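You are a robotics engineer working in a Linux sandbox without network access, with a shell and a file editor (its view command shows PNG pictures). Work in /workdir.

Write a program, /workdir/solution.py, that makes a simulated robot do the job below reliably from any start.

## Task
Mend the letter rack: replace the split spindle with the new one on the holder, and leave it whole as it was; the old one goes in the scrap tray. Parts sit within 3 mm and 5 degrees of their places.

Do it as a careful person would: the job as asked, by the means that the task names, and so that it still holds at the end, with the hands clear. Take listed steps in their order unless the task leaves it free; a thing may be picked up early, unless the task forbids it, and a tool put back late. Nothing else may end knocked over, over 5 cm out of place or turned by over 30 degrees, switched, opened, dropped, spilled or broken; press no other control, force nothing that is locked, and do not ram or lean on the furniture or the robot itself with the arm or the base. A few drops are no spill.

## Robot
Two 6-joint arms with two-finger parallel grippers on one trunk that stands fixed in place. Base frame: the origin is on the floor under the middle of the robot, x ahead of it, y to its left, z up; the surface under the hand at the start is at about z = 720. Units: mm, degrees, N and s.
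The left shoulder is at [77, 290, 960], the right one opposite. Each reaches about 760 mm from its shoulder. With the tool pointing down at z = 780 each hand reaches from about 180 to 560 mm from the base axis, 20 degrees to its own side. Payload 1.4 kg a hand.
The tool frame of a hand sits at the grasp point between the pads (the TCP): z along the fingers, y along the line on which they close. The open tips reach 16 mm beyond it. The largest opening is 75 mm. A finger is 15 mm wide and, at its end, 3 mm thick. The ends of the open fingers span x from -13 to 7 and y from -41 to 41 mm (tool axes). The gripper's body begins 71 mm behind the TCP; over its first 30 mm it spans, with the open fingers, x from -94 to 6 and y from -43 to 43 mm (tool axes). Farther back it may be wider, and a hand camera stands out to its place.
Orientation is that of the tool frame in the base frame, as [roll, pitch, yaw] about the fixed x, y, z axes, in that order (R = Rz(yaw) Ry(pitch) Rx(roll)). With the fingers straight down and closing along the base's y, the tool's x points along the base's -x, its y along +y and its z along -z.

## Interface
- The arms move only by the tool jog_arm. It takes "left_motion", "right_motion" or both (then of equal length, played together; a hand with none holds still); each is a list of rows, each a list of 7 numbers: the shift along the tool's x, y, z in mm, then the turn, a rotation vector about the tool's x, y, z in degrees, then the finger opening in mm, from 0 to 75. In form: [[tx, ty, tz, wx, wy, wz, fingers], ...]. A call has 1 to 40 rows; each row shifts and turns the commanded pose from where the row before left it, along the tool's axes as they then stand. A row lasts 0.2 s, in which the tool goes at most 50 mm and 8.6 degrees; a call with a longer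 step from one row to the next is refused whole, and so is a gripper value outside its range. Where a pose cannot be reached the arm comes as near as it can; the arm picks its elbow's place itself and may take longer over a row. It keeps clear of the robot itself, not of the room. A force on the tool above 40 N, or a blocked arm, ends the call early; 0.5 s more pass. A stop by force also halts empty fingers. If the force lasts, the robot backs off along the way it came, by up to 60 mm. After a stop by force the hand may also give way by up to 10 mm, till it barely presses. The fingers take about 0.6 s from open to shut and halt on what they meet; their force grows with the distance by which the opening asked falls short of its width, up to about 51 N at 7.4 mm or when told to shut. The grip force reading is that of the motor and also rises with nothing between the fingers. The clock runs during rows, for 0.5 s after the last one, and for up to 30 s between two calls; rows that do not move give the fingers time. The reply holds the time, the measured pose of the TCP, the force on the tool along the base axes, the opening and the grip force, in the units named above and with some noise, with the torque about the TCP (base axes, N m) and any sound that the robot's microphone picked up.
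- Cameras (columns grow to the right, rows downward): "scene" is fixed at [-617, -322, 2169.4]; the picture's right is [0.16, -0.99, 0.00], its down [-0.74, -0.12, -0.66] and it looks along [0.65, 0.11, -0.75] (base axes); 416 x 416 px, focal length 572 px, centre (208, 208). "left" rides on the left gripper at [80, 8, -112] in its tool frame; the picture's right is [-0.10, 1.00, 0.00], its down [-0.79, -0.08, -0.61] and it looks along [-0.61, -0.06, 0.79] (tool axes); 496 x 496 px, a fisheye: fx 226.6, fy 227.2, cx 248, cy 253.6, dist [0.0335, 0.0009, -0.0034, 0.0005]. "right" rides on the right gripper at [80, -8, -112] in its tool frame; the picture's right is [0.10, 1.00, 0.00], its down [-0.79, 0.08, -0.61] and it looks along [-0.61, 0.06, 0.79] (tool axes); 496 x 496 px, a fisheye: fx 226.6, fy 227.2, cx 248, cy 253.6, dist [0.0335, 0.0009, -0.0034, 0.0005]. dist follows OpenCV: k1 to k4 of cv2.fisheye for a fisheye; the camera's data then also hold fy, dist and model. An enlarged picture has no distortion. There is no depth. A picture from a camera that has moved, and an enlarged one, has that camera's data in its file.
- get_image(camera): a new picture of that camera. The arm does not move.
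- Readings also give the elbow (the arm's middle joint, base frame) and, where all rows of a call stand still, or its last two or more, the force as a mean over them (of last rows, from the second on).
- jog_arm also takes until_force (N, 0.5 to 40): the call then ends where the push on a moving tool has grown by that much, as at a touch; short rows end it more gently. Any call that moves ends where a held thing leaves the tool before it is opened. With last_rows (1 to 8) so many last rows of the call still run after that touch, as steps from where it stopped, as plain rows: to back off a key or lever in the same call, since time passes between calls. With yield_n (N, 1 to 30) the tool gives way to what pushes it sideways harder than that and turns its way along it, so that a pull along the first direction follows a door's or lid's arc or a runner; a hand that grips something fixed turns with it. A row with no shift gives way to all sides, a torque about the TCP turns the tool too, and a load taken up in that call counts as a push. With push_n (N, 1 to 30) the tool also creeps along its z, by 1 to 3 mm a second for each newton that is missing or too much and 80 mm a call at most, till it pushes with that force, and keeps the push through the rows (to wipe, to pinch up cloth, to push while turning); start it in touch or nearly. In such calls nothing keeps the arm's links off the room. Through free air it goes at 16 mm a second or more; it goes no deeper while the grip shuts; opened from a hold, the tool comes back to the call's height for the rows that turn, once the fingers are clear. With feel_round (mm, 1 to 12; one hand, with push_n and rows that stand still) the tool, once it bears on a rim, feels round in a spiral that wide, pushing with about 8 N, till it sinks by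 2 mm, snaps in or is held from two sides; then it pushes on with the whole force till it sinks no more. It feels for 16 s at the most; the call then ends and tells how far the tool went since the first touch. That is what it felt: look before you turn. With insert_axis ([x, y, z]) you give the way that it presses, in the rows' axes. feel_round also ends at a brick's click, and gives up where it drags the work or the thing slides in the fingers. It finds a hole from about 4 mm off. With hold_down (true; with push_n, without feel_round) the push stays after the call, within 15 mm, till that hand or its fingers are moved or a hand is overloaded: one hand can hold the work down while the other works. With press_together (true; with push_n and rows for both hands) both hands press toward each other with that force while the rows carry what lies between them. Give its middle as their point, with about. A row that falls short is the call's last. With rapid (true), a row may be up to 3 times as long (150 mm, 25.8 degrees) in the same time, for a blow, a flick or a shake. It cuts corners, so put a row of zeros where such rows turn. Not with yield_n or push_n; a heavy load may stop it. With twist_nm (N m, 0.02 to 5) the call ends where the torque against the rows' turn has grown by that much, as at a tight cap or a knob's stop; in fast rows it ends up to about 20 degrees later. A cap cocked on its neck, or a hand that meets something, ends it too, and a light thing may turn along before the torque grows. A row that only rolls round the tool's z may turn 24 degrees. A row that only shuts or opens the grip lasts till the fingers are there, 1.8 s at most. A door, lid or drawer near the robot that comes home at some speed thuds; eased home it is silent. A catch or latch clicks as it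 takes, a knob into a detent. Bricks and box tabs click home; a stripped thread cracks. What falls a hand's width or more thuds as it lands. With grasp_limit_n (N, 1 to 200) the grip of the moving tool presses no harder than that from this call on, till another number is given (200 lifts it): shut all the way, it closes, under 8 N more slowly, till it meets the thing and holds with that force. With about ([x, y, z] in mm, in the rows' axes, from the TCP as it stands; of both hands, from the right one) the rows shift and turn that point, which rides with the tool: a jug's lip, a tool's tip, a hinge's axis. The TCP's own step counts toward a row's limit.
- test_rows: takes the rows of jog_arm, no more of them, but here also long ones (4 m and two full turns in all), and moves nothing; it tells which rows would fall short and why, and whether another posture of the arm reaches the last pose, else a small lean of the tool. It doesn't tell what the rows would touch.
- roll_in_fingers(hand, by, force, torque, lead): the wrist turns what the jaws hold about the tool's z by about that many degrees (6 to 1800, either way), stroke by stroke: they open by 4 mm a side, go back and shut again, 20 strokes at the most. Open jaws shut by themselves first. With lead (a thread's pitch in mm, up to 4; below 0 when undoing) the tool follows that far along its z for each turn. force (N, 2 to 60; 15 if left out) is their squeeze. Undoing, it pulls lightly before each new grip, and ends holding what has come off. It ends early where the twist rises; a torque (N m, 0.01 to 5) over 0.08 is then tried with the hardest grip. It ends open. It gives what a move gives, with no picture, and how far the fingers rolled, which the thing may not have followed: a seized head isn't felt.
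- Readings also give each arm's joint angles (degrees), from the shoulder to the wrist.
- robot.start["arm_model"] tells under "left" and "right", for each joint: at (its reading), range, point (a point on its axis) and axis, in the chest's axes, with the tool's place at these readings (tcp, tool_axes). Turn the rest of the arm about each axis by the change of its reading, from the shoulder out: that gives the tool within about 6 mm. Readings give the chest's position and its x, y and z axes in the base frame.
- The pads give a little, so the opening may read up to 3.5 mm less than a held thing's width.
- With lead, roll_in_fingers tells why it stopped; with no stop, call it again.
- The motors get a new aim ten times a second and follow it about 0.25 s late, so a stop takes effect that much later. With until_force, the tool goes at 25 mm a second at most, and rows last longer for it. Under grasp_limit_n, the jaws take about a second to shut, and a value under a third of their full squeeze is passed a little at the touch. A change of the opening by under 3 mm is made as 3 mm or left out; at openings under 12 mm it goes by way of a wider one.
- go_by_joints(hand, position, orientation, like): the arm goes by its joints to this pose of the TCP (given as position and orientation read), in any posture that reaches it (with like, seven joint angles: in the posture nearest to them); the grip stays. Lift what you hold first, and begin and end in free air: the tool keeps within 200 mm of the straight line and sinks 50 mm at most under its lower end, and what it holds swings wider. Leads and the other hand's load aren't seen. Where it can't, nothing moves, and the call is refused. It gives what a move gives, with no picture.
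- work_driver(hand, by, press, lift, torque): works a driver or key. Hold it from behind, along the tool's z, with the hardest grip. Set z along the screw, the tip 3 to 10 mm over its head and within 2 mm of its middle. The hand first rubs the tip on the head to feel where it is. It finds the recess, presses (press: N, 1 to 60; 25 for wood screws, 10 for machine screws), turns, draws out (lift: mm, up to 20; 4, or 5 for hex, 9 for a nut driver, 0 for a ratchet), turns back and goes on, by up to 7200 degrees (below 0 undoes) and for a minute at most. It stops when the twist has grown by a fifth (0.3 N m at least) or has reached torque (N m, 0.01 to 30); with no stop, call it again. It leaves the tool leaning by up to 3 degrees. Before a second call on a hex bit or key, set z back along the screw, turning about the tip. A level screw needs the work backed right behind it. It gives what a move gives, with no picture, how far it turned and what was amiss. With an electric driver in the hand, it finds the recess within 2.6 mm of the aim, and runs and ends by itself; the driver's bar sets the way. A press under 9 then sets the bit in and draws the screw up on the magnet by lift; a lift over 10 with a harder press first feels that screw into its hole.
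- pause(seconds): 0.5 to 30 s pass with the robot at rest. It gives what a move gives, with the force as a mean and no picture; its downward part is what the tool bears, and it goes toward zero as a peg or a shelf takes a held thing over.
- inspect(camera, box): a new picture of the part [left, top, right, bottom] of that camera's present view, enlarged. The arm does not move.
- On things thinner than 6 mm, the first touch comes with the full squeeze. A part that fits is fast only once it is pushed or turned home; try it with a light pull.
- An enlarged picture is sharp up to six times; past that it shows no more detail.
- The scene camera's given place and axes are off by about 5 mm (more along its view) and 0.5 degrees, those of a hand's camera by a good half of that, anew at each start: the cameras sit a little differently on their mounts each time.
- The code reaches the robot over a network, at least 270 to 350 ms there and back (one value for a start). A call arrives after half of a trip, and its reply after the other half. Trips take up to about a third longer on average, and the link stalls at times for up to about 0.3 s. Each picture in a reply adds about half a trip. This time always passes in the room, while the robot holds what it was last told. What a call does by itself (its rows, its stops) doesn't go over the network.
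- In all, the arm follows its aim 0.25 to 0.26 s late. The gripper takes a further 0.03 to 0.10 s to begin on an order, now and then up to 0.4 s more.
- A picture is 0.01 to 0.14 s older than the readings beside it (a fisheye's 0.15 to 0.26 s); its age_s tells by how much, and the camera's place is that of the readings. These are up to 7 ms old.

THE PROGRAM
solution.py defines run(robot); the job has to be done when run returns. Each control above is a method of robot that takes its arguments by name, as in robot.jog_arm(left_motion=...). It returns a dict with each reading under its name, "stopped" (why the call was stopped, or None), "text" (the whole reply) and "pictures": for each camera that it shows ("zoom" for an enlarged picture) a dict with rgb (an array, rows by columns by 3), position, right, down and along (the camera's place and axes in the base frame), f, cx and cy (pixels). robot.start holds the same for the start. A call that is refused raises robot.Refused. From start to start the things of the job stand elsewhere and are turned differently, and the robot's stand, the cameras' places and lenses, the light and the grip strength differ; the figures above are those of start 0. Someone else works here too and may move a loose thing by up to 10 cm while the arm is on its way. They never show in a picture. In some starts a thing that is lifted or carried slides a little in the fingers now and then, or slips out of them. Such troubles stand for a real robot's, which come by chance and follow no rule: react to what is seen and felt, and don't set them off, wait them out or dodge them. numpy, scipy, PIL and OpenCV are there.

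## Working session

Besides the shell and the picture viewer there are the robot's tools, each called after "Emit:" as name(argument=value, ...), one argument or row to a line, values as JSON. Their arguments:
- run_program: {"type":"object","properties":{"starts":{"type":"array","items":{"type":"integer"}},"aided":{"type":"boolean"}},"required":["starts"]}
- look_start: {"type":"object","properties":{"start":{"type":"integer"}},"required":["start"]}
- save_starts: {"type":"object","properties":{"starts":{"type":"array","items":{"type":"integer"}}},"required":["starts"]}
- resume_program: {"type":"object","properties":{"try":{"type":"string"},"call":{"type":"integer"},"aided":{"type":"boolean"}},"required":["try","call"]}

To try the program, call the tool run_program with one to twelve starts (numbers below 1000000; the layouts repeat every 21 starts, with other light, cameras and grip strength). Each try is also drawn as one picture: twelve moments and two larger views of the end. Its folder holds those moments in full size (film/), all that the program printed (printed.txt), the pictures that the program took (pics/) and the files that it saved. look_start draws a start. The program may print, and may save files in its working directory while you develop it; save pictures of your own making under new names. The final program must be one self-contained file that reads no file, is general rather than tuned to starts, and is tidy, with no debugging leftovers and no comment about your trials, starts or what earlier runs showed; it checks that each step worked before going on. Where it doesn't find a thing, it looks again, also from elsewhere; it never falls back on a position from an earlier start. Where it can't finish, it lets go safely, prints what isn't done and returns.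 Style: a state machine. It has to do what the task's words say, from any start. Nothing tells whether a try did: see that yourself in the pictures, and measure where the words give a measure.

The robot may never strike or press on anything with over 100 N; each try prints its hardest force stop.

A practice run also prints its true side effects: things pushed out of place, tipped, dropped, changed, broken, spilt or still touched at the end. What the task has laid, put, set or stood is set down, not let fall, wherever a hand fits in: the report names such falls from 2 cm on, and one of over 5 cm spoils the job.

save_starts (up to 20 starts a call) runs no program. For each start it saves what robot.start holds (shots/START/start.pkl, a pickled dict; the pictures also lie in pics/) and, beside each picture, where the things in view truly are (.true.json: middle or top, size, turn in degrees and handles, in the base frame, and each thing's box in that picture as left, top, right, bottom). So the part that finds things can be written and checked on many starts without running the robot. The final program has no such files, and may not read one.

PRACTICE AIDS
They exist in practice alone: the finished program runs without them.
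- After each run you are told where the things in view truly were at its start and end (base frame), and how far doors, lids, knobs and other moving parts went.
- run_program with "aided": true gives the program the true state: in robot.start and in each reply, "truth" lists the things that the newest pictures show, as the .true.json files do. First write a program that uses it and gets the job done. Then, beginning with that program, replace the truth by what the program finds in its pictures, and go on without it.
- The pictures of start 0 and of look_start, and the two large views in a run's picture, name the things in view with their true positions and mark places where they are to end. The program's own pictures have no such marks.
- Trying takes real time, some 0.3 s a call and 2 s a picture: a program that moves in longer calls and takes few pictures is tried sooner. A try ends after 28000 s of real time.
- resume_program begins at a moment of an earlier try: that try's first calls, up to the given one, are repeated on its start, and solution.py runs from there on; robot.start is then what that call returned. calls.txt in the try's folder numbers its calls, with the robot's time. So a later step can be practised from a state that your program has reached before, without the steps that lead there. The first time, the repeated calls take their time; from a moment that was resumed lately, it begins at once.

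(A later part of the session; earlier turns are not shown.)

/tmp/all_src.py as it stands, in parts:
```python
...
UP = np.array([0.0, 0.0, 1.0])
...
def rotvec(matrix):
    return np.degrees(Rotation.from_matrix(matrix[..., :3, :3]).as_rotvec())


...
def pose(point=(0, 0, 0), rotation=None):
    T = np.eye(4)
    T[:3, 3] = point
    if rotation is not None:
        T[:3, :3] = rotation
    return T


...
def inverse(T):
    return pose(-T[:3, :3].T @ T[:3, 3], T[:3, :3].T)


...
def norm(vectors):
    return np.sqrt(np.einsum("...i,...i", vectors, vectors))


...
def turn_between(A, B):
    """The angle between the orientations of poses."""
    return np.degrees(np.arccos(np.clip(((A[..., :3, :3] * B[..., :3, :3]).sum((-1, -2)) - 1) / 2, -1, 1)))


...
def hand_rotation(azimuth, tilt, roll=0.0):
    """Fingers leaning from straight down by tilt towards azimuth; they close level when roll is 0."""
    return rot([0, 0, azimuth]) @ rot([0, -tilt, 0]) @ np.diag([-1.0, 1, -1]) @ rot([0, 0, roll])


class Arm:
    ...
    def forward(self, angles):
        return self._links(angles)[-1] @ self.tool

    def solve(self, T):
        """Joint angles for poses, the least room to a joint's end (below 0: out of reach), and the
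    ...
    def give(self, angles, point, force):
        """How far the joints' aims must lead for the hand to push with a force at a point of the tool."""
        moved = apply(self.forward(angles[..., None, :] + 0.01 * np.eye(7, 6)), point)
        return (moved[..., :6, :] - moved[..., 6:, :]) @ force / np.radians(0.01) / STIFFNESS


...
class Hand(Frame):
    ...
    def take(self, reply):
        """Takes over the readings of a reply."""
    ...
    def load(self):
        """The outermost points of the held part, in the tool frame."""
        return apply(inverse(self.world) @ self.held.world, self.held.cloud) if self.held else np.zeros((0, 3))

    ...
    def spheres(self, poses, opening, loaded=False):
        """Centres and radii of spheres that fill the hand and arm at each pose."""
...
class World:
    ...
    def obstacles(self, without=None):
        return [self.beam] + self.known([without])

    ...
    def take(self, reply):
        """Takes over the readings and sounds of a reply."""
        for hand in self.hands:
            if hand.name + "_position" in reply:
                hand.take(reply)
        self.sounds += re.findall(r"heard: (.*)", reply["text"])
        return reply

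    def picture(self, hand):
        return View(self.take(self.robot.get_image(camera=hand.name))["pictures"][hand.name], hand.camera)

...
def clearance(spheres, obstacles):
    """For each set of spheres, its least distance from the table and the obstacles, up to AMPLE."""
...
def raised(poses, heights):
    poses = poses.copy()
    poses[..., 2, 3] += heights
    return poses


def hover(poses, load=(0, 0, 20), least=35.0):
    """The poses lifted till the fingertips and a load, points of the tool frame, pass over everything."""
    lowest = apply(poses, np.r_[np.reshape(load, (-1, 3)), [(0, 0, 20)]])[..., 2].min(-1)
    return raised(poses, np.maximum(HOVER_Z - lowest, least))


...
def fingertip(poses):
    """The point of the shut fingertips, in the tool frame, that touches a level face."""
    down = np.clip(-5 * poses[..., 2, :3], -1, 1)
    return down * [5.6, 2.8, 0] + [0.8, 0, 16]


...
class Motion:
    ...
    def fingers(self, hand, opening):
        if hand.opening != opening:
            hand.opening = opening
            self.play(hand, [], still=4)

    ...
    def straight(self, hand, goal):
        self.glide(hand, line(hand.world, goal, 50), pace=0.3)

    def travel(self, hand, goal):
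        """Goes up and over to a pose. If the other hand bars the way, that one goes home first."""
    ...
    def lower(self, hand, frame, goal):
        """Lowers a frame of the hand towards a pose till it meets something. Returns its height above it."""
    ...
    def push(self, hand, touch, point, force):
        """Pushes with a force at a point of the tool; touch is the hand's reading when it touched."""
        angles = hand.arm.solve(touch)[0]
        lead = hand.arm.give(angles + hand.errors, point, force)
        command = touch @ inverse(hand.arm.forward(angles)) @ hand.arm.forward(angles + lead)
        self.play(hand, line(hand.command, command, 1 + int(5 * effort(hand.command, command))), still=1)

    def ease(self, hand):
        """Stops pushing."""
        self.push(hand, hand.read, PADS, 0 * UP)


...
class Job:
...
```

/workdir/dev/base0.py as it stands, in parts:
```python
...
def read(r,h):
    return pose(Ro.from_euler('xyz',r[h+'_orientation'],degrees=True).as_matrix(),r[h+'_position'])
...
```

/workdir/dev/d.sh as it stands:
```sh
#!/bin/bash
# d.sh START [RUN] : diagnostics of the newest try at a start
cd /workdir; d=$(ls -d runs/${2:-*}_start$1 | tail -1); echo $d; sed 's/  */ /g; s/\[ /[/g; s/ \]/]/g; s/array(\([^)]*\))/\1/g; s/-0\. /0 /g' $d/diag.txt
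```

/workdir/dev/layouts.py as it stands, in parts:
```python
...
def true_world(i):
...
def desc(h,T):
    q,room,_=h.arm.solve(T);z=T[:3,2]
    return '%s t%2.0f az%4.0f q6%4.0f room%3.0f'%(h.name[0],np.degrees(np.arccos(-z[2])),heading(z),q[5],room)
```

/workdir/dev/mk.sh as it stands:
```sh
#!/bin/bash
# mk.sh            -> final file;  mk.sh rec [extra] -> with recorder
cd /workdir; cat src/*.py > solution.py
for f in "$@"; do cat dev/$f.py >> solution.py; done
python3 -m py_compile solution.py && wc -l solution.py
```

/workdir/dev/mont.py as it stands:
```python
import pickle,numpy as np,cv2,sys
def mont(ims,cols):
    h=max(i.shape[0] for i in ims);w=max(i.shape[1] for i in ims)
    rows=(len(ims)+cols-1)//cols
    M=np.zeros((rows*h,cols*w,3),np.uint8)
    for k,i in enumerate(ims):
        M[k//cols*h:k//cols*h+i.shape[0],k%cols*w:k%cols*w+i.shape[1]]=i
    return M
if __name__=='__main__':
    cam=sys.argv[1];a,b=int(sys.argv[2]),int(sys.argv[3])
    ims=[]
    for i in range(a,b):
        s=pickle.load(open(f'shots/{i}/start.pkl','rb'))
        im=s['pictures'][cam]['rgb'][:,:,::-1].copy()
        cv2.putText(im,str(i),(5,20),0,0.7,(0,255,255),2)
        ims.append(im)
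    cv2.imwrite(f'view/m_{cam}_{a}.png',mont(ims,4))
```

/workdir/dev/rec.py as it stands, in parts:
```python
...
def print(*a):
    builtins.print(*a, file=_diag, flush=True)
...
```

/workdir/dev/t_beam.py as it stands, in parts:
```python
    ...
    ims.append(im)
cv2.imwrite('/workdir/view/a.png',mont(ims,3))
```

```bash
cd /workdir; cat > dev/pv.py <<'E'
"pv.py START RUN n n n ... : montage of the pictures of those calls (or the next that has one) -> view/a.png"
import sys,glob,cv2,os
from mont import mont
def picmap(d):
    files=sorted((f for f in glob.glob(d+'/pics/*.png') if not os.path.basename(f).startswith('000_')),key=lambda f:int(os.path.basename(f).split('_')[0]))
    calls=[int(l.split()[0]) for l in open(d+'/calls.txt') if l.split()[-1] in('get_image','inspect')]
    return dict(zip(calls,files))
if __name__=='__main__':
    if os.path.exists('/workdir/view/a.png'):os.remove('/workdir/view/a.png')
    d=sorted(glob.glob(f'/workdir/runs/{sys.argv[2]}_start{sys.argv[1]}'))[-1];ims=[];M=picmap(d);S=int(os.environ.get('S',400))
    for k in sys.argv[3:]:
        n=min(c for c in M if c>=int(k));f=M[n]
        im=cv2.resize(cv2.imread(f),(S,S),interpolation=cv2.INTER_AREA);cv2.putText(im,'#%d %s'%(n,os.path.basename(f).split('_')[1][:-4]),(5,20),0,.6,(0,255,255),2);ims.append(im)
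    cv2.imwrite('/workdir/view/a.png',mont(ims,min(3,len(ims))));print(len(ims))
E
cat > dev/rl.py <<'E'
from lib import *
from pv import picmap
def rundir(start,run='*'): return sorted(glob.glob(f'/workdir/runs/{run}_start{start}'))[-1]
def runlog(start,run='*'):
    d=rundir(start,run);s,L=pickle.load(open(d+'/log.pkl','rb'));M=picmap(d)
    for k,(n,kw,r) in enumerate(L):
        for c,p in r['pictures'].items():p['rgb']=cv2.imread(M[k+1])[:,:,::-1].copy()
    return s,L
E
cat dev/lib.py; cd dev; python3 pv.py 13 015 246 265 266 287 288 295
```

```text
import glob,pickle,json,sys,os
_src=''.join(open(f).read() for f in sorted(glob.glob('/workdir/src/*.py')))
open('/tmp/all_src.py','w').write(_src)
exec(compile(_src,'/tmp/all_src.py','exec'))
np.set_printoptions(precision=2,suppress=True,linewidth=170)
from mont import mont
def flat_pose(p,yaw):return pose(p,rot([0,0,yaw]))
def readpose(r,h): return pose(r[h+'_position'],Rotation.from_euler('xyz',r[h+'_orientation'],degrees=True).as_matrix())
def things(i):
    th={}
    for c in ['scene','left','right']:
        for t in json.load(open(f'/workdir/shots/{i}/pics/000_{c}.true.json'))['things']:
            th[(t['name'],tuple(t.get('centre',t.get('top'))))]=t
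    return list(th.values())
def start(i): return pickle.load(open(f'/workdir/shots/{i}/start.pkl','rb'))
def true_bodies(th):
    g=lambda n:[t for t in th if t['name']==n]
    t=g('split spindle')[0];fs=[np.array(f['centre']) for f in g('ball finial')]
    rack=Body('rack',rack_solids(),flat_pose([*t['centre'][:2],720],t['yaw']))
    B=[rack,Body('rail',rail_solids(),pose([0,0,RAIL_FOOT]),rack)]
    for x in (-1,0,1):B.append(Body('sp%d'%x,[Turned(SPINDLE,PALE if x else GREY)],pose([x*PITCH,0,SPINDLE_FOOT]),rack))
    for x in (-1,1):B.append(Body('fin%d'%x,[Turned(FINIAL,PALE)],pose([x*POST_X,0,FINIAL_FOOT]),rack))
    if g('holder'):
        t=g('holder')[0];h=Body('holder',holder_solids(),flat_pose([*t['centre'][:2],720],t['yaw']))
        B+=[h,Body('new',[Turned(SPINDLE,PALE)],pose([0,0,HOLDER_FOOT]),h)]
    if g('scrap tray'):
        t=g('scrap tray')[0];B.append(Body('tray',tray_solids(),flat_pose([*t['centre'][:2],720],t['yaw'])))
    if g('letter rack leaflet'):
        t=g('letter rack leaflet')[0];B.append(Body('leaflet',leaflet_solids(),flat_pose([*t['centre'][:2],720],t['yaw'])))
    return {b.name:b for b in B}
def overlay(view,edges,z=1,found=True):
    im=cv2.resize(np.uint8(np.clip(view.rgb,0,255))[:,:,::-1],None,fx=z,fy=z,interpolation=cv2.INTER_CUBIC).copy()
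    for e in edges:
        if e.view is not view:continue
        px=view.pixels(apply(e.body.world,e.points));ag=e.agreeing()
        for p,a,c,w in zip(px,ag,e.clear,e.weight):
            q=np.round((p+.5)*z-.5).astype(int)
            if 0<=q[0]<im.shape[1] and 0<=q[1]<im.shape[0]:
                im[q[1]:q[1]+(z>1)+1,q[0]:q[0]+(z>1)+1]=(0,255,0) if a else ((255,0,255) if c else (255,200,0))
    return im
6
```

View /workdir/view/a.png

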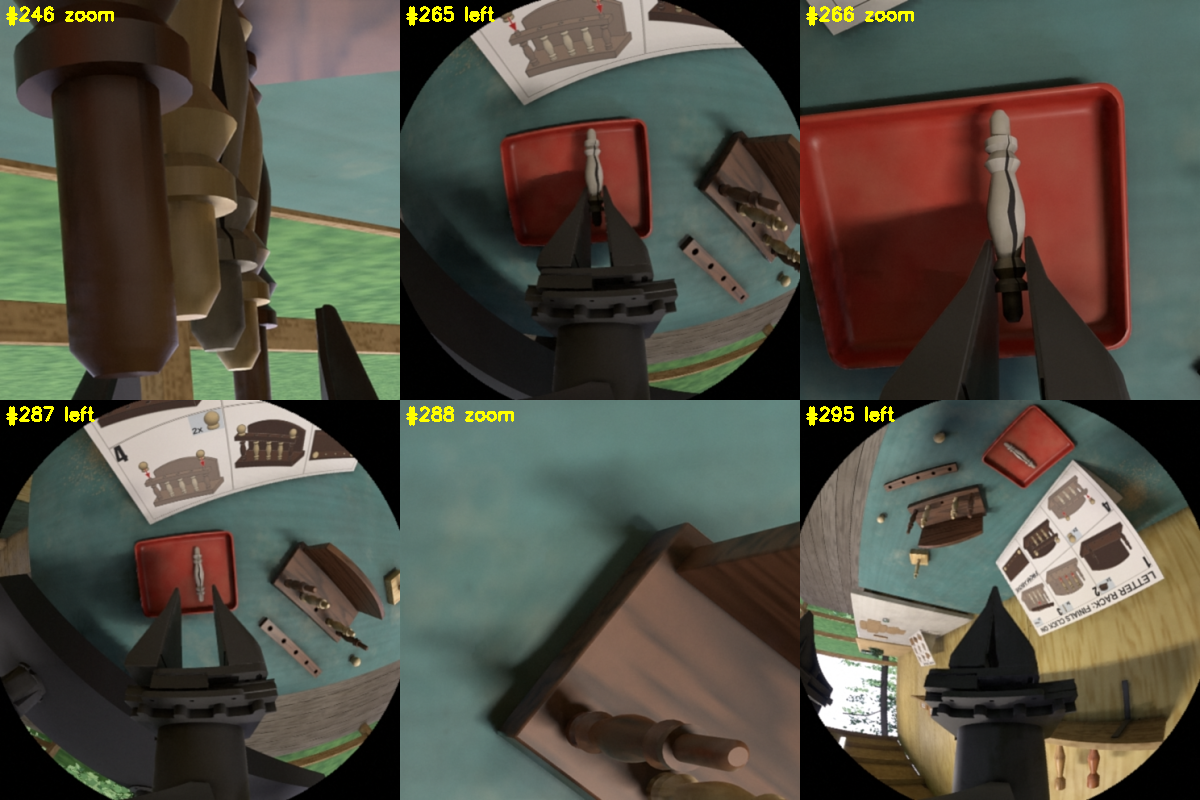

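```bash
cd /workdir; bash dev/d.sh 7 015 | cut -c1-330 | sed -n 12,75p; ls runs/015_start7
```

```text
 #13 travel r t30 az0 q6 -5 room22 [300. -320. 1060.] off [0.3 -0.1 -0.6]
 #16 locate l rack ('0.85', 557, [507.2, 18.8, 718.6], -92, 0)
 #17 locate r rack ('0.89', 595, [506.6, 14.6, 714.3], -92, 1)
 #17 survey [('rack', 508.0, 17.0, -92), ('hold', 541.0, -160.0, 8), ('tray', 536.0, 316.0, 89), ('leaf', 812.0, -38.0, -88)] [[-0.2, -0.2, -0.2, -2.4, 0.2, 2.5], [-0.7, -0.3, -0.4, 0. , -0.7, 2.4]]
PULL_FINIAL finial
 #18 travel r t70 az75 q6 23 room31 [509. 59. 862.] off [1.2 -1. 2.4]
 #19 look r d[3.9 -7.9 -7.2] e[-1.4 0.1 -0.1 0.3 -0.2 1.5] rac0.9 tra0.9 rai0.8 fin0.6 fin0.8 spl0.7 spi0.9 spi0.9
 #22 look rz d[-0.1 -0.8 0.2] e[-1.5 0 -0.1 0.5 -0.3 1.5] rac0.9 tra0.9 rai0.6 fin0.8 fin0.8 spl0.8 spi0.8 spi0.9
 #24 settle 2 [-0.1 0.6 16.4] [0.2 -0.5 0.]
 #34 lower -0.6 gap 0.0 14:1.1/0.1/4 9:1.5/0.4/2 7:1.6/0.5/3 4:1.1/0.6/2 4:1.7/0.4/5 3:0.6/0.6/6 0:1.6/0.6/5 -0:1.1/0.6/8 -0:1.2/0.5/10 -1:2.2/0.8/12
 #35 travel l t12 az-92 q6 104 room14 [509. 90. 875.] off [-2.1 0.1 3.7]
 #37 look l d[-1. 0.5 -1.6] e[0 -0.1 -0.1 -2.3 0.8 2.4] rac0.9 tra0.8 fin0.7
 #40 look lz d[-0.7 -2.5 -0.1] e[0.4 -0.2 -0.1 -2.5 1.3 2.3] rac0.9 tra0.8 rai0.6 fin0.8
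 #42 settle 2 [0 0 24.1] [0.1 -0.5 0.]
 #45 settle 2 [0.2 -0.1 -0.9] [0.1 -0.4 0.]
 #47 push r -8 moved [-0.2 -0.3 -2.2] F [0.2 -0.1 6.7] 0.0
 #48 push l 4 moved [0.5 -0.2 0.5] F [-4. 0.3 -5.6] 19.7
 #49 push r -9 moved [-1.1 0.7 -2.9] F [-2.1 -0.1 8.9] 0.0
 #50 push l 6 moved [0.4 -1.1 1.] F [0.8 -0.7 -5.] 19.7
 #51 push r -11 moved [-0.4 -1. -3.7] F [-1.8 -0.1 11.3] 0.0
 #52 push l 7 moved [0.6 -1.3 1.1] F [-2.1 0.5 -7.8] 19.7
 #53 push r -13 moved [-1.1 -1.3 -4.4] F [0.2 0.8 11.3] 0.0
 #54 push l 8 moved [0.7 -1.3 1.4] F [0. -0.2 -8.1] 19.7
 #55 push r -14 moved [-1.3 -1.3 -5.2] F [-1. 0.9 14.4] 0.0
 #56 push l 10 moved [0.5 -1.4 1.7] F [2.5 -0.1 -8.] 19.7
 #57 ['stops so far: 1', 'stopped in row 3 (right hand): the arm was blocked; the commanded pose is now the measured one']
 trouble: stopped in row 3 (right hand): the arm was blocked; the commanded pose is now the measured one
 #58 ['stops so far: 1']
 #59 ['stops so far: 1']
PARK finial
 #60 ['stops so far: 1']
 #61 ['stops so far: 1']
 #61 travel l t12 az-134 q6 60 room18 [424. 125. 877.] off [11.8 6. -40.6]
 #63 locate l rack None
 #63 look l d[0 0. 0.3] e[0.4 -0.2 -0.1 -2.4 1.3 2.3] rac0.2 rai0.0 fin0.7 spl0.0 spi0.0 spi0.0 grip [0.7 0.1 0.4] [-0.1 0.9 -0.]
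 #64 ['stops so far: 1']
 #67 locate l rack None
 #68 locate l holder None
 #68 look lz d[-0.7 -0.5 -0.1] e[0.6 -0.2 -0.1 -2.4 1.4 2.1] rac0.3 hol0.2 rai0.1 fin0.9 spl0.0 spi0.0 spi0.0 grip [-0.7 0.9 -0.2] [-0.7 -0.9 -0.2]
 #69 ['stops so far: 1']
 #70 ['stops so far: 1']
 #71 ['stops so far: 1']
 #72 ['stops so far: 1']
 #73 ['stops so far: 1']
 #74 ['stops so far: 1']
 #75 ['stops so far: 1']
 #76 ['stops so far: 1']
 #76 settle 8 [2.5 2.9 80.5] [1.2 -0.8 -0.2]
 #77 ['stops so far: 1']
 #78 ['stops so far: 1']
 #79 ['stops so far: 1']
 #80 ['stops so far: 1']
 #81 ['stops so far: 1']
 #82 ['stops so far: 1']
 #82 lower 79.5 gap 19.4 80:3.5/1.4/54 80:3.2/1.3/56 80:2.8/0.9/57 80:2.6/0.8/59 80:1.8/0.8/61 79:1.0/0.6/63
 #83 ['stops so far: 1']
 #84 ['stops so far: 1']
 #85 ['stops so far: 1']
 #88 locate l rack ('0.74', 263, [442.2, 111.8, 720.], -108, 0)
 #88 look lz d[-0.1 0.7 1.5] e[0.4 -0.4 -0.2 -2.3 1.1 1.8] rac0.4(114) tra0.9 rai0.5 fin0.5 spl0.3 spi0.8
 trouble: the finial is not to be seen where it was
 #89 ['stops so far: 1']
 #90 ['stops so far: 1']
PULL_FINIAL finial
calls.txt
diag.txt
film
film.png
pics
printed.txt
solution.py
```

```bash
cd /workdir; cat dev/layouts.py; cat dev/t_plan.py; grep -il "blocked" runs/*/printed.txt runs/*/diag.txt
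```

```text
from lib import *
import types
LEAF={1:(783,-2,-87),2:(693,300,-46),3:(734,293,-35),4:(718,254,-41),6:(853,-79,-92),7:(797,-19,-89),11:(637,332,-45),16:(791,32,-87),17:(829,-200,-125),18:(917,-75,-88),20:(840,256,-92)}
def true_world(i):
    th=[]
    for j in (i%21,i%21+21):
        if j<40:th+=things(j)
    W=World(types.SimpleNamespace(start=start(i)))
    def put(b,n,d=None):
        t=[t for t in th if t['name']==n]
        x,y,a=(*t[0]['centre'][:2],t[0]['yaw']) if t else d
        b.sit(None,flat_pose([x,y,720],a))
    put(W.rack,'split spindle');put(W.holder,'holder');put(W.tray,'scrap tray',(696,-19,51));put(W.leaflet,'letter rack leaflet',LEAF.get(i%21))
    return W
def desc(h,T):
    q,room,_=h.arm.solve(T);z=T[:3,2]
    return '%s t%2.0f az%4.0f q6%4.0f room%3.0f'%(h.name[0],np.degrees(np.arccos(-z[2])),heading(z),q[5],room)
from layouts import *
import time
for i in range(int(sys.argv[1]),int(sys.argv[2])):
    W=true_world(i);P=Planner(W);t0=time.time();print('--',i)
    for f in W.finials:
        p=P.pull(f)
        print('  pull %.1f'%P.cost,p and (desc(p[0],f.world@p[1]),p[2],desc(W.other(p[0]),W.rack.world@p[3])),'%.1fs'%(time.time()-t0))
    for f in W.finials:f.sit(None,pose([0,0,0]))
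    p=P.picks(W.rail);print('  rail',p and ('%.1f'%p[0][0],desc(p[0][1],W.rail.world@p[0][2]@p[0][3])))
    W.rail.sit(None,pose([0,0,0]))
    T=[];C=[]
    for inc in (0,15,25,35,50):
        lay=pose([0,0,max(7.5,42*np.sin(np.radians(inc))+2.4)],rot([0,90-inc,0]))@pose([0,0,-42])
        t=W.tray.world@flat_poses(grid((-24,0,24),(-9,9)),range(0,360,15),TRAY_FLOOR)@lay;T.append(t);C+=[(inc/25)**2]*len(t)
    T=np.concatenate(T);C=np.array(C)
    for part,T,C in ((W.split,T,C),(W.new,W.split.world[None],np.zeros(1))):
        p=P.transfer(part,T,C);out='  %s %.1f'%(part.name,P.cost)
        if p:
            out+=' '+desc(p[0],part.world@p[1])+' h%.0f'%apply(p[1],PADS)[2];c,k,Q=P.place(p[0],part,p[1],T,C)
            out+=' -> '+desc(p[0],Q@p[1])+' lean %.0f'%lean(Q)
        print(out,'%.1fs'%(time.time()-t0));part.sit(None,pose([0,0,0]))
runs/015_start7/diag.txt
```

```bash
cd /workdir/dev; cat > t_lead.py <<'E'
from layouts import *
W=true_world(7);h=W.hands[1]
def lead(h,T,F):
    q=h.arm.solve(T)[0];d=h.arm.give(q,[0,0,16],-F*UP);C=h.arm.forward(q+d);T=h.arm.forward(q)
    return '%s pos %.0f rot %.1f'%(d.round(1),norm((C-T)[:3,3]),turn_between(C,T))
for roll in range(-90,91,45):
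    T=pose([509,72,815],hand_rotation(75,70,roll));print(roll,desc(h,T),lead(h,T,14.3),lead(h,T,16))
for t in (10,22,34,46):
  for roll in range(-90,91,45):
    T=pose([509,35,825],hand_rotation(90,t,roll));print(roll,desc(h,T),lead(h,T,20))
E
python3 t_lead.py; grep -n -i "push_n\|hold_down" e*.py | head
```

```text
-90 r t70 az  75 q6-107 room 11 [ 0.   5.8  3.7 18.2  3.   3.4] pos 161 rot 30.1 [ 0.   6.5  4.1 20.4  3.4  3.8] pos 179 rot 33.6
-45 r t70 az  75 q6 -63 room 38 [ 0.   5.8  3.7 16.8  3.2  2.4] pos 153 rot 28.1 [ 0.   6.5  4.2 18.8  3.5  2.7] pos 171 rot 31.4
0 r t70 az  75 q6 -19 room 34 [ 0.   5.8  3.7 14.4  4.2 -0. ] pos 136 rot 24.2 [ 0.   6.5  4.1 16.1  4.7 -0. ] pos 152 rot 27.1
45 r t70 az  75 q6  24 room 30 [ 0.   5.7  3.5 12.2  5.5 -2.4] pos 121 rot 20.6 [ 0.   6.4  3.9 13.6  6.2 -2.7] pos 135 rot 23.1
90 r t70 az  75 q6  68 room 29 [ 0.   5.7  3.3 11.5  6.4 -3.4] pos 116 rot 19.4 [ 0.   6.3  3.7 12.9  7.2 -3.8] pos 130 rot 21.8
-90 r t10 az  90 q6-142 room-24 [ 0.   7.8  4.5  7.1 -0.2  0.9] pos 120 rot 19.5
-45 r t10 az  90 q6 -96 room-10 [ 0.   7.7  4.   3.8 -2.1  0.6] pos 103 rot 15.7
0 r t10 az  90 q6 -52 room-36 [ 0.   7.3  3.5  0.1 -1.1 -0. ] pos 84 rot 10.9
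45 r t10 az  90 q6 -10 room-50 [ 0.   7.   3.3 -2.   2.1 -0.6] pos 77 rot 8.5
90 r t10 az  90 q6  32 room-45 [ 0.   7.1  3.4 -1.6  5.7 -0.9] pos 84 rot 10.5
-90 r t22 az  90 q6-144 room-26 [ 0.   7.8  4.8 10.4  3.6  1.9] pos 139 rot 23.8
-45 r t22 az  90 q6 -97 room 12 [0.  7.8 4.5 7.5 1.5 1.3] pos 123 rot 20.3
0 r t22 az  90 q6 -53 room-12 [ 0.   7.7  4.   3.7  2.5 -0. ] pos 102 rot 15.6
45 r t22 az  90 q6 -11 room-27 [ 0.   7.4  3.7  1.2  5.6 -1.3] pos 94 rot 13.2
90 r t22 az  90 q6  31 room-23 [ 0.   7.4  3.7  1.   9.1 -1.9] pos 101 rot 14.9
-90 r t34 az  90 q6-144 room-26 [ 0.   7.8  4.9 13.1  7.   2.8] pos 156 rot 28.0
-45 r t34 az  90 q6 -97 room 20 [ 0.   7.8  4.8 10.6  5.1  2. ] pos 141 rot 24.6
0 r t34 az  90 q6 -53 room 10 [ 0.   7.8  4.4  6.8  6.  -0. ] pos 122 rot 19.9
45 r t34 az  90 q6 -11 room -3 [ 0.   7.7  4.1  3.8  8.9 -2. ] pos 114 rot 17.3
90 r t34 az  90 q6  31 room -1 [ 0.   7.7  4.   3.  12.2 -2.8] pos 120 rot 18.4
-90 r t46 az  90 q6-143 room-25 [ 0.   7.7  5.  15.2  9.8  3.6] pos 170 rot 31.6
-45 r t46 az  90 q6 -96 room 22 [ 0.   7.8  4.9 13.1  8.1  2.6] pos 157 rot 28.5
0 r t46 az  90 q6 -52 room 19 [ 0.   7.7  4.6  9.3  9.  -0. ] pos 137 rot 23.5
45 r t46 az  90 q6 -10 room 11 [ 0.   7.7  4.3  5.9 11.7 -2.6] pos 127 rot 20.2
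90 r t46 az  90 q6  32 room 11 [ 0.   7.6  4.1  4.6 14.6 -3.6] pos 132 rot 20.6
```

```bash
cd /workdir; cat > dev/x_block.py <<'E'
def _run(robot):
    J=Job(robot);W=J.world;M=J.motion;h=W.hands[1]
    M.fingers(h,0)
    def touch(p,az,t,roll):
        T=pose([0,0,0],hand_rotation(az,t,roll));T[:3,3]=np.array(p)-T[:3,:3]@fingertip(T)
        M.travel(h,hover(T));M.straight(h,raised(T,15));M.lower(h,h,raised(T,-5));return h.read
    for p,az,t,roll in (([400,-60,720],60,20,0),([380,-100,720],75,70,-45),([590,-300,720],0,25,0)):
        tc=touch(p,az,t,roll);print('case',p,az,t,roll)
        try:
            for F in np.arange(8,39,2.):
                M.push(h,tc,fingertip(h.world),-F*UP)
                print('      lag %.0f rot %.1f'%(norm((h.command-h.read)[:3,3]),turn_between(h.command,h.read)),h.arm.solve(h.command)[0]-h.arm.solve(h.read)[0])
        except Trouble as e: print(e)
        M.ease(h);M.straight(h,raised(h.world,30))
    tc=touch([400,-60,720],60,20,0)
    for F in (10,15,20,25,30):
        r=W.take(robot.jog_arm(right_motion=[[0,0,0,0,0,0,0]]*10,push_n=F,hold_down=True,insert_axis=(h.read[:3,:3].T@-UP).tolist()))
        print(F,h.read[:3,3]-tc[:3,3],rotvec(h.read@inverse(tc)),r['right_wrist_force'],r['clock'])
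        r=W.take(robot.pause(seconds=2));print('   ',h.read[:3,3]-tc[:3,3],r['right_wrist_force'])
E
bash dev/mk.sh rec x_block
```

```text
1811 solution.py
```

Emit:
run_program(
  starts=[7],
  aided=true,
)

```text
start 7: the program ran to its end; ended at 51 s after 32 calls; force stops 0; side effects: none; picture: runs/016_start7/film.png
truly, at the start (base frame, mm): letter rack middle [526.0, 20.0, 772.0], turned -91.0 degrees; spindle middle [499.0, 57.0, 768.0], turned -91.0 degrees; spindle middle [534.0, -156.0, 772.0], turned -81.0 degrees; spindle middle [498.0, -17.0, 768.0], turned -91.0 degrees; top rail middle [498.0, 20.0, 804.0], turned -91.0 degrees; ball finial middle [499.0, 94.0, 823.0], turned -91.0 degrees; ball finial middle [497.0, -54.0, 823.0], turned -91.0 degrees; split spindle middle [498.0, 20.0, 768.0], turned -91.0 degrees; tray top [520.0, 320.0, 724.0], turned -90.0 degrees; holder middle [534.0, -156.0, 731.0], turned -81.0 degrees; scrap tray middle [520.0, 320.0, 731.0], turned -90.0 degrees
truly, at the end (base frame, mm): letter rack middle [526.0, 20.0, 772.0], turned -91.0 degrees; spindle middle [499.0, 57.0, 768.0], turned -91.0 degrees; spindle middle [534.0, -156.0, 772.0], turned -81.0 degrees; spindle middle [498.0, -17.0, 768.0], turned -91.0 degrees; top rail middle [498.0, 20.0, 804.0], turned -91.0 degrees; ball finial middle [499.0, 94.0, 823.0], turned -91.0 degrees; ball finial middle [497.0, -54.0, 823.0], turned -91.0 degrees; split spindle middle [498.0, 20.0, 768.0], turned -91.0 degrees; tray top [520.0, 320.0, 724.0], turned -90.0 degrees; holder middle [534.0, -156.0, 731.0], turned -81.0 degrees; scrap tray middle [520.0, 320.0, 731.0], turned -90.0 degrees; letter rack leaflet middle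 [800.0, -29.0, 853.0], turned -86.0 degrees
CRASH
```

```bash
cd /workdir; bash dev/d.sh 7 | cut -c1-250 | grep -v "travel" | paste -s -d'\n' | sed 's/^ #[0-9]* //' | awk '/^push/{printf "%s |", $0; next}{print}'
```

```text
runs/016_start7
lower 5.0 gap 0.0 18:1.8/0.3/1 17:0.4/0.3/2 13:0.5/0.3/1 11:0.8/0.3/1 8:2.2/0.3/0 6:1.5/0.3/1 5:1.5/0.3/3 5:1.3/0.6/5 5:1.4/0.7/8
case [400, -60, 720] 60 20 0
push r -8 moved [-0.8 -0.9 -0.3] F [-2.8 -0.5 9.1] 0.0 | lag 31 rot 5.0 [0. 2.4 0.9 1.7 0.3 0.1]
push r -10 moved [-1.2 -0.7 -0.4] F [1.3 0. 10.3] 0.0 | lag 39 rot 6.3 [0 3. 1.1 2.2 0.4 0.1]
push r -12 moved [-1.3 -1. -0.7] F [-0.1 0.4 11.1] 0.0 | lag 46 rot 7.5 [0 3.5 1.5 2.5 0.4 0.1]
push r -14 moved [-1.6 -0.9 -0.9] F [-0.7 -0.2 13.7] 0.0 | lag 54 rot 8.6 [0 4. 1.9 2.7 0.6 0.2]
push r -16 moved [-2.4 -0.9 -1.] F [-0.5 -0.1 15.3] 0.0 | lag 61 rot 9.8 [-0.1 4.6 2.1 3.1 0.5 0.1]
push r -18 moved [-2.5 -0.9 -1.3] F [-0.7 -0.5 19.7] 0.0 | lag 68 rot 11.1 [0 5.1 2.4 3.5 0.9 0.1]
push r -20 moved [-2.8 -1.3 -1.5] F [-0.2 -0.4 20.1] 0.0 | lag 75 rot 12.4 [0 5.7 2.5 4.1 0.9 0.1]
push r -22 moved [-3.2 -1.6 -1.9] F [-0.3 -0.6 22.1] 0.0 | lag 82 rot 13.4 [0. 6.2 3. 4.1 1.1 0.1]
push r -24 moved [-4.3 -1.8 -2.7] F [-0.8 -0.5 23.4] 0.0 | lag 89 rot 14.3 [0 6.6 3.4 4.3 1.1 -0.1]
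push r -26 moved [-5.9 -1.8 -3.] F [-0.8 -0.8 25.6] 0.0 | lag 95 rot 15.2 [-0.1 7.1 3.8 4.2 1.3 0.1]
push r -28 moved [-5.4 -3.8 -4.1] F [0.7 0.2 27.4] 0.0 | lag 101 rot 16.2 [0.1 7.5 4.1 4.5 1.4 0.1]
push r -30 moved [-8.1 -4.4 -6.8] F [-0.7 0.2 27.7] 0.0 | lag 105 rot 17.1 [-0.1 7.8 4.1 5.1 1.3 -0.]
push r -32 moved [-9. -4.5 -7.9] F [-0.8 -1.3 29.7] 0.0 | lag 112 rot 18.1 [-0.1 8.2 4.5 5.4 1.4 0.]
push r -34 moved [-9.2 -4.7 -8.1] F [-0.5 0.3 31.4] 0.0 | lag 119 rot 19.4 [-0.1 8.8 4.7 5.9 1.5 0.]
push r -36 moved [-9.3 -5.3 -8.6] F [-0.2 -0.8 34.7] 0.0 | lag 125 rot 20.4 [0 9.2 5.2 6. 1.5 0.]
push r -38 moved [-9.6 -5.1 -8.7] F [0. -1.3 35.3] 0.0 | lag 133 rot 21.5 [-0.1 9.6 5.7 6.1 1.6 0.]
['right hand out of reach, approached as far as the arm can: row 2 (row 2: joint 4 at its end (1 is at the shoulder); short by 23.0 mm and 7.0 degrees)']
Traceback (most recent call last):
 File "solution.py", line 1788, in run
 try: _run(rec)
 ~~~~^^^^^
 File "solution.py", line 1800, in _run
 tc=touch(p,az,t,roll);print('case',p,az,t,roll)
 File "solution.py", line 1798, in touch
 File "solution.py", line 1393, in straight
 self.glide(hand, line(hand.world, goal, 50), pace=0.3)
 ~~~~~~~~~~^^^^^^^^^^^^^^^^^^^^^^^^^^^^^^^^^^^^^^^^^^^^
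 File "solution.py", line 1390, in glide
 self.play(hand, hand.commands(path[picked]))
 ~~~~~~~~~^^^^^^^^^^^^^^^^^^^^^^^^^^^^^^^^^^^
 File "solution.py", line 1377, in play
 raise Trouble(reply["stopped"] or "a pose is out of reach")
<run_path>.Trouble: a pose is out of reach

calls 32 cpu 0 clock 51.2
```

```bash
cd /workdir; sed -i 's/(\[400,-60,720\],60,20,0),(\[380,-100,720\],75,70,-45),(\[590,-300,720\],0,25,0)/([440,-330,720],0,60,0),([400,-60,720],110,50,45),([610,-300,720],0,30,0)/; s/np.arange(8,39,2.)/np.arange(10,39,2.)/' dev/x_block.py; bash dev/mk.sh rec x_block; cd dev; python3 - <<'E'
from layouts import *
W=true_world(7);h=W.hands[1]
for p,az,t,roll in (([440,-330,720],0,60,0),([400,-60,720],110,50,45),([610,-300,720],0,30,0)):
    T=pose(p,hand_rotation(az,t,roll));print(desc(h,T),desc(h,hover(T)),clearance(h.spheres(T,0),W.obstacles()))
E
```

```text
1811 solution.py
r t60 az   0 q6  -3 room  8 r t60 az   0 q6  -3 room 24 -36.01408311032401
r t50 az 110 q6 -45 room 30 r t50 az 110 q6 -45 room 27 -20.412755906075382
r t30 az   0 q6  -0 room 23 r t30 az   0 q6  -0 room 17 -16.605893972175938
```

```bash
cd /workdir; sed -i 's/(\[440,-330,720\],0,60,0)/([440,-330,720],0,60,90)/' dev/x_block.py; bash dev/mk.sh rec x_block; cd dev; python3 - <<'E'
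from layouts import *
W=true_world(7);h=W.hands[1]
for p,az,t,roll in (([440,-330,720],0,60,90),):
    T=pose(p,hand_rotation(az,t,roll));print(desc(h,T),desc(h,hover(T)),clearance(h.spheres(T,0),W.obstacles()))
E
```

```text
1811 solution.py
r t60 az   0 q6  81 room -0 r t60 az   0 q6  81 room 19 -10.882685902179787
```

Emit:
run_program(
  starts=[7],
  aided=true,
)

```text
start 7: the program ran to its end; ended at 17 s after 9 calls; force stops 0; side effects: none; picture: runs/017_start7/film.png
truly, at the start (base frame, mm): letter rack middle [526.0, 20.0, 772.0], turned -91.0 degrees; spindle middle [499.0, 57.0, 768.0], turned -91.0 degrees; spindle middle [534.0, -156.0, 772.0], turned -81.0 degrees; spindle middle [498.0, -17.0, 768.0], turned -91.0 degrees; top rail middle [498.0, 20.0, 804.0], turned -91.0 degrees; ball finial middle [499.0, 94.0, 823.0], turned -91.0 degrees; ball finial middle [497.0, -54.0, 823.0], turned -91.0 degrees; split spindle middle [498.0, 20.0, 768.0], turned -91.0 degrees; tray top [520.0, 320.0, 724.0], turned -90.0 degrees; holder middle [534.0, -156.0, 731.0], turned -81.0 degrees; scrap tray middle [520.0, 320.0, 731.0], turned -90.0 degrees
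truly, at the end (base frame, mm): letter rack middle [526.0, 20.0, 772.0], turned -91.0 degrees; spindle middle [499.0, 57.0, 768.0], turned -91.0 degrees; spindle middle [534.0, -156.0, 772.0], turned -81.0 degrees; spindle middle [498.0, -17.0, 768.0], turned -91.0 degrees; top rail middle [498.0, 20.0, 804.0], turned -91.0 degrees; ball finial middle [499.0, 94.0, 823.0], turned -91.0 degrees; ball finial middle [497.0, -54.0, 823.0], turned -91.0 degrees; split spindle middle [498.0, 20.0, 768.0], turned -91.0 degrees; tray top [520.0, 320.0, 724.0], turned -90.0 degrees; holder middle [534.0, -156.0, 731.0], turned -81.0 degrees; scrap tray middle [520.0, 320.0, 731.0], turned -90.0 degrees
CRASH
```

```bash
cd /workdir; bash dev/d.sh 7 | cut -c1-200 | grep -v "travel\|\['stops so far: .'\]" | sed 's/^ #[0-9]* //' | awk '/^push/{printf "%s |", $0; next}{print}'
```

```text
runs/017_start7
['right hand out of reach, approached as far as the arm can: row 1 (row 1: joint 4 at its end (1 is at the shoulder); short by 4.0 mm and 1.0 degrees)']
Traceback (most recent call last):
 File "solution.py", line 1788, in run
 try: _run(rec)
 ~~~~^^^^^
 File "solution.py", line 1800, in _run
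 tc=touch(p,az,t,roll);print('case',p,az,t,roll)
 File "solution.py", line 1798, in touch
 File "solution.py", line 1736, in new
 r = old(self, *a, **k)
 File "solution.py", line 1437, in lower
 self.steer(hand, frame, goal, -2.5)
 ~~~~~~~~~~^^^^^^^^^^^^^^^^^^^^^^^^^
 File "solution.py", line 1736, in new
 r = old(self, *a, **k)
 File "solution.py", line 1422, in steer
 self.play(hand, [pose(frame.point + shift) @ turned(turn) @ pose(-frame.point) @ hand.command])
 ~~~~~~~~~^^^^^^^^^^^^^^^^^^^^^^^^^^^^^^^^^^^^^^^^^^^^^^^^^^^^^^^^^^^^^^^^^^^^^^^^^^^^^^^^^^^^^^
 File "solution.py", line 1377, in play
 raise Trouble(reply["stopped"] or "a pose is out of reach")
<run_path>.Trouble: a pose is out of reach

calls 9 cpu 0 clock 17.1
```

```bash
cd /workdir; sed -i 's/(\[440,-330,720\],0,60,90)/([540,-330,720],0,55,70)/' dev/x_block.py; bash dev/mk.sh rec x_block; cd dev; python3 - <<'E'
from layouts import *
W=true_world(7);h=W.hands[1]
for p,az,t,roll in (([540,-330,720],0,55,70),):
    T=pose(p,hand_rotation(az,t,roll));print(desc(h,T),desc(h,hover(T)),clearance(h.spheres(T,0),W.obstacles()))
E
```

```text
1811 solution.py
r t55 az   0 q6  63 room 35 r t55 az   0 q6  63 room 48 -12.437179380007212
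```

Emit:
run_program(
  starts=[7],
  aided=true,
)

```text
start 7: the program ran to its end; ended at 151 s after 86 calls; force stops 1, the hardest at 43 N; side effects: none; picture: runs/018_start7/film.png
truly, at the start (base frame, mm): letter rack middle [526.0, 20.0, 772.0], turned -91.0 degrees; spindle middle [499.0, 57.0, 768.0], turned -91.0 degrees; spindle middle [534.0, -156.0, 772.0], turned -81.0 degrees; spindle middle [498.0, -17.0, 768.0], turned -91.0 degrees; top rail middle [498.0, 20.0, 804.0], turned -91.0 degrees; ball finial middle [499.0, 94.0, 823.0], turned -91.0 degrees; ball finial middle [497.0, -54.0, 823.0], turned -91.0 degrees; split spindle middle [498.0, 20.0, 768.0], turned -91.0 degrees; tray top [520.0, 320.0, 724.0], turned -90.0 degrees; holder middle [534.0, -156.0, 731.0], turned -81.0 degrees; scrap tray middle [520.0, 320.0, 731.0], turned -90.0 degrees
truly, at the end (base frame, mm): letter rack middle [538.0, 33.0, 772.0], turned -89.0 degrees; spindle middle [509.0, 69.0, 768.0], turned -88.0 degrees; spindle middle [534.0, -156.0, 772.0], turned -81.0 degrees; spindle middle [511.0, -5.0, 768.0], turned -89.0 degrees; top rail middle [510.0, 32.0, 804.0], turned -88.0 degrees; ball finial middle [508.0, 106.0, 823.0], turned -89.0 degrees; ball finial middle [512.0, -42.0, 823.0], turned -88.0 degrees; split spindle middle [510.0, 32.0, 768.0], turned -89.0 degrees; tray top [520.0, 320.0, 724.0], turned -90.0 degrees; holder middle [534.0, -156.0, 731.0], turned -81.0 degrees; scrap tray middle [520.0, 320.0, 731.0], turned -90.0 degrees; letter rack leaflet middle [800.0, -29.0, 853.0], turned -86.0 degrees
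```

```bash
cd /workdir; bash dev/d.sh 7 | cut -c1-200 | grep -v "travel\|\['stops so far: .'\]" | sed 's/^ #[0-9]* //' | awk '/^push/{printf "%s |", $0; next}{print}'
```

```text
runs/018_start7
lower 0.9 gap 0.0 16:1.4/0.3/-1 13:0.6/0.2/-2 11:0.2/0.2/-1 10:0.7/0.1/-0 7:1.1/0.1/-0 4:1.2/0.2/-1 1:1.1/0.1/-1 1:1.3/0.2/1 0:1.6/0.6/3 1:2.2/0.9/6
case [540, -330, 720] 0 55 70
push r -10 moved [-2.8 -0.3 -3.9] F [-2.5 -0.3 9.2] 0.0 | lag 82 rot 15.0 [0. 3. 1.6 10.3 2.2 -2.1]
['stopped in row 4 (right hand): the arm was blocked (hand on something outside); the commanded pose is now the measured one']
stopped in row 4 (right hand): the arm was blocked (hand on something outside); the commanded pose is now the measured one
lower 25.5 gap 0.0 29:3.4/1.4/11 27:4.7/1.8/12 26:4.9/2.0/13 26:3.6/1.4/16 26:3.6/1.4/17
case [400, -60, 720] 110 50 45
push r -10 moved [4.9 -1.6 -3.5] F [-3.4 -2.6 9.9] 0.0 | lag 37 rot 6.7 [0. 2.4 1.8 -1.8 5.8 1.3]
push r -12 moved [6.3 -2.3 -5.6] F [-3.9 -3. 13.3] 0.0 | lag 44 rot 8.3 [0. 2.7 2.2 -2.1 6.9 2.2]
push r -14 moved [7.7 -2.5 -6.9] F [-5.8 -3.5 14.9] 0.0 | lag 51 rot 9.9 [0.1 3.3 2.1 -1.8 8.1 2.5]
push r -16 moved [8.6 -2.9 -8.2] F [-5.1 -4.4 15.8] 0.0 | lag 57 rot 11.1 [0.1 3.7 2.4 -2.1 9.2 2.7]
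push r -18 moved [10.3 -3.1 -10.] F [-6.3 -5.2 18.9] 0.0 | lag 64 rot 12.8 [0. 4.3 2.4 -1.7 10.3 3.2]
push r -20 moved [11.5 -3.5 -11.1] F [-5.9 -4.8 19.1] 0.0 | lag 71 rot 14.3 [0.1 4.8 2.4 -1.6 11.6 3.6]
push r -22 moved [12.6 -4.1 -12.4] F [-7.6 -5.3 20.5] 0.0 | lag 77 rot 15.6 [0.1 5.4 2.6 -1.7 12.5 3.8]
push r -24 moved [14.5 -4.7 -14.] F [-9.1 -5.5 22.9] 0.0 | lag 84 rot 17.1 [0.1 5.8 2.8 -1.8 13.6 4.5]
push r -26 moved [16. -5.4 -15.3] F [-8.2 -6.2 23.8] 0.0 | lag 91 rot 18.5 [0.1 6.3 3.2 -2. 14.6 5.1]
push r -28 moved [17.6 -5.1 -17.1] F [-9.3 -6.2 25.3] 0.0 | lag 97 rot 20.1 [0.1 6.9 2.9 -1.2 15.7 5.1]
push r -30 moved [19.1 -5.6 -18.8] F [-10.2 -7.3 27.5] 0.0 | lag 104 rot 21.6 [0.1 7.3 3.1 -1.3 16.9 5.7]
push r -32 moved [19.7 -6.2 -21.5] F [-10. -6.3 29.4] 0.0 | lag 109 rot 22.7 [0.1 7.7 3.2 -1.1 17.9 5.6]
push r -34 moved [19.7 -7. -24.3] F [-10.9 -6.8 31.] 0.0 | lag 114 rot 23.8 [0.1 8.1 3.1 -0.8 18.9 5.6]
push r -36 moved [22.2 -7.5 -26.2] F [-12. -7. 30.6] 0.0 | lag 120 rot 25.3 [0.1 8.5 3.2 -0.6 19.8 6.3]
['stopped in row 2 (right hand): the force on the tool passed its limit at 43 N (the readings are from after the stop); the commanded pose is now the measured one']
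stopped in row 2 (right hand): the force on the tool passed its limit at 43 N (the readings are from after the stop); the commanded pose is now the measured one
lower 4.1 gap 0.0 21:1.4/0.8/4 18:1.2/0.5/3 15:0.9/0.2/3 14:0.9/0.1/4 12:0.7/0.1/5 9:0.6/0.1/4 5:0.9/0.3/2 4:0.9/0.3/4 4:0.8/0.3/7 4:0.4/0.5/9
case [610, -300, 720] 0 30 0
push r -10 moved [-2.3 -1. -1.6] F [0.2 0.7 11.5] 0.0 | lag 67 rot 10.8 [-0.1 4.2 0.9 5.7 -0.8 0.2]
push r -12 moved [-2.8 -0.8 -2.] F [-0.3 1. 10.6] 0.0 | lag 80 rot 12.6 [-0.2 4.8 1.7 6.1 -1. 0.1]
push r -14 moved [-3.5 -0.6 -2.8] F [0.2 1.2 14.] 0.0 | lag 92 rot 14.6 [-0.3 5.4 2.2 6.9 -1.1 0.2]
push r -16 moved [-4.9 -0.8 -3.5] F [0.5 0.7 13.8] 0.0 | lag 104 rot 16.7 [-0.3 6.4 2. 8.3 -1.1 0.2]
push r -18 moved [-5.2 -0.8 -3.9] F [-0.1 0.6 17.7] 0.0 | lag 116 rot 18.6 [-0.3 7. 2.6 8.9 -1.1 0.2]
push r -20 moved [-5.7 -0.9 -4.5] F [-0.8 0.7 19.1] 0.0 | lag 129 rot 20.5 [-0.3 7.6 3.4 9.4 -1.2 0.2]
['stopped in row 3 (right hand): the arm was blocked (hand on something outside); the commanded pose is now the measured one']
stopped in row 3 (right hand): the arm was blocked (hand on something outside); the commanded pose is now the measured one
lower 5.5 gap 0.0 20:2.7/0.7/2 17:2.0/0.4/2 13:2.1/0.7/1 13:1.4/0.1/3 10:2.2/0.3/3 8:0.4/0.4/3 5:1.0/0.2/3 5:1.2/0.2/5 5:0.7/0.2/8
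10 [-0.5 0.2 -0.4] [-0.1 0.1 0.1] [-3.9, -2.8, 10.8] 125.1
 [-0.5 0.2 -0.4] [-3.3, -3.1, 10.9]
15 [-0.3 0.1 -0.8] [-0.3 0.4 0.1] [-5.2, -2.9, 16.0] 130.8
 [-0.4 0.2 -0.8] [-5.7, -3.6, 16.4]
20 [-0.6 0.4 -1.5] [-0.3 0.4 -0.] [-6.5, -5.3, 20.1] 136.4
 [-0.6 0.4 -1.5] [-6.5, -4.3, 19.8]
25 [-0.3 0.3 -1.9] [-0.5 0.7 -0.1] [-7.4, -5.0, 24.3] 142.3
 [-0.3 0.3 -1.9] [-8.2, -5.9, 24.6]
30 [0. 0.4 -2.] [-0.7 1. -0.1] [-9.8, -7.0, 29.6] 148.0
 [-0.1 0.5 -2.] [-8.7, -7.0, 29.3]
calls 86 cpu 1 clock 150.8
```

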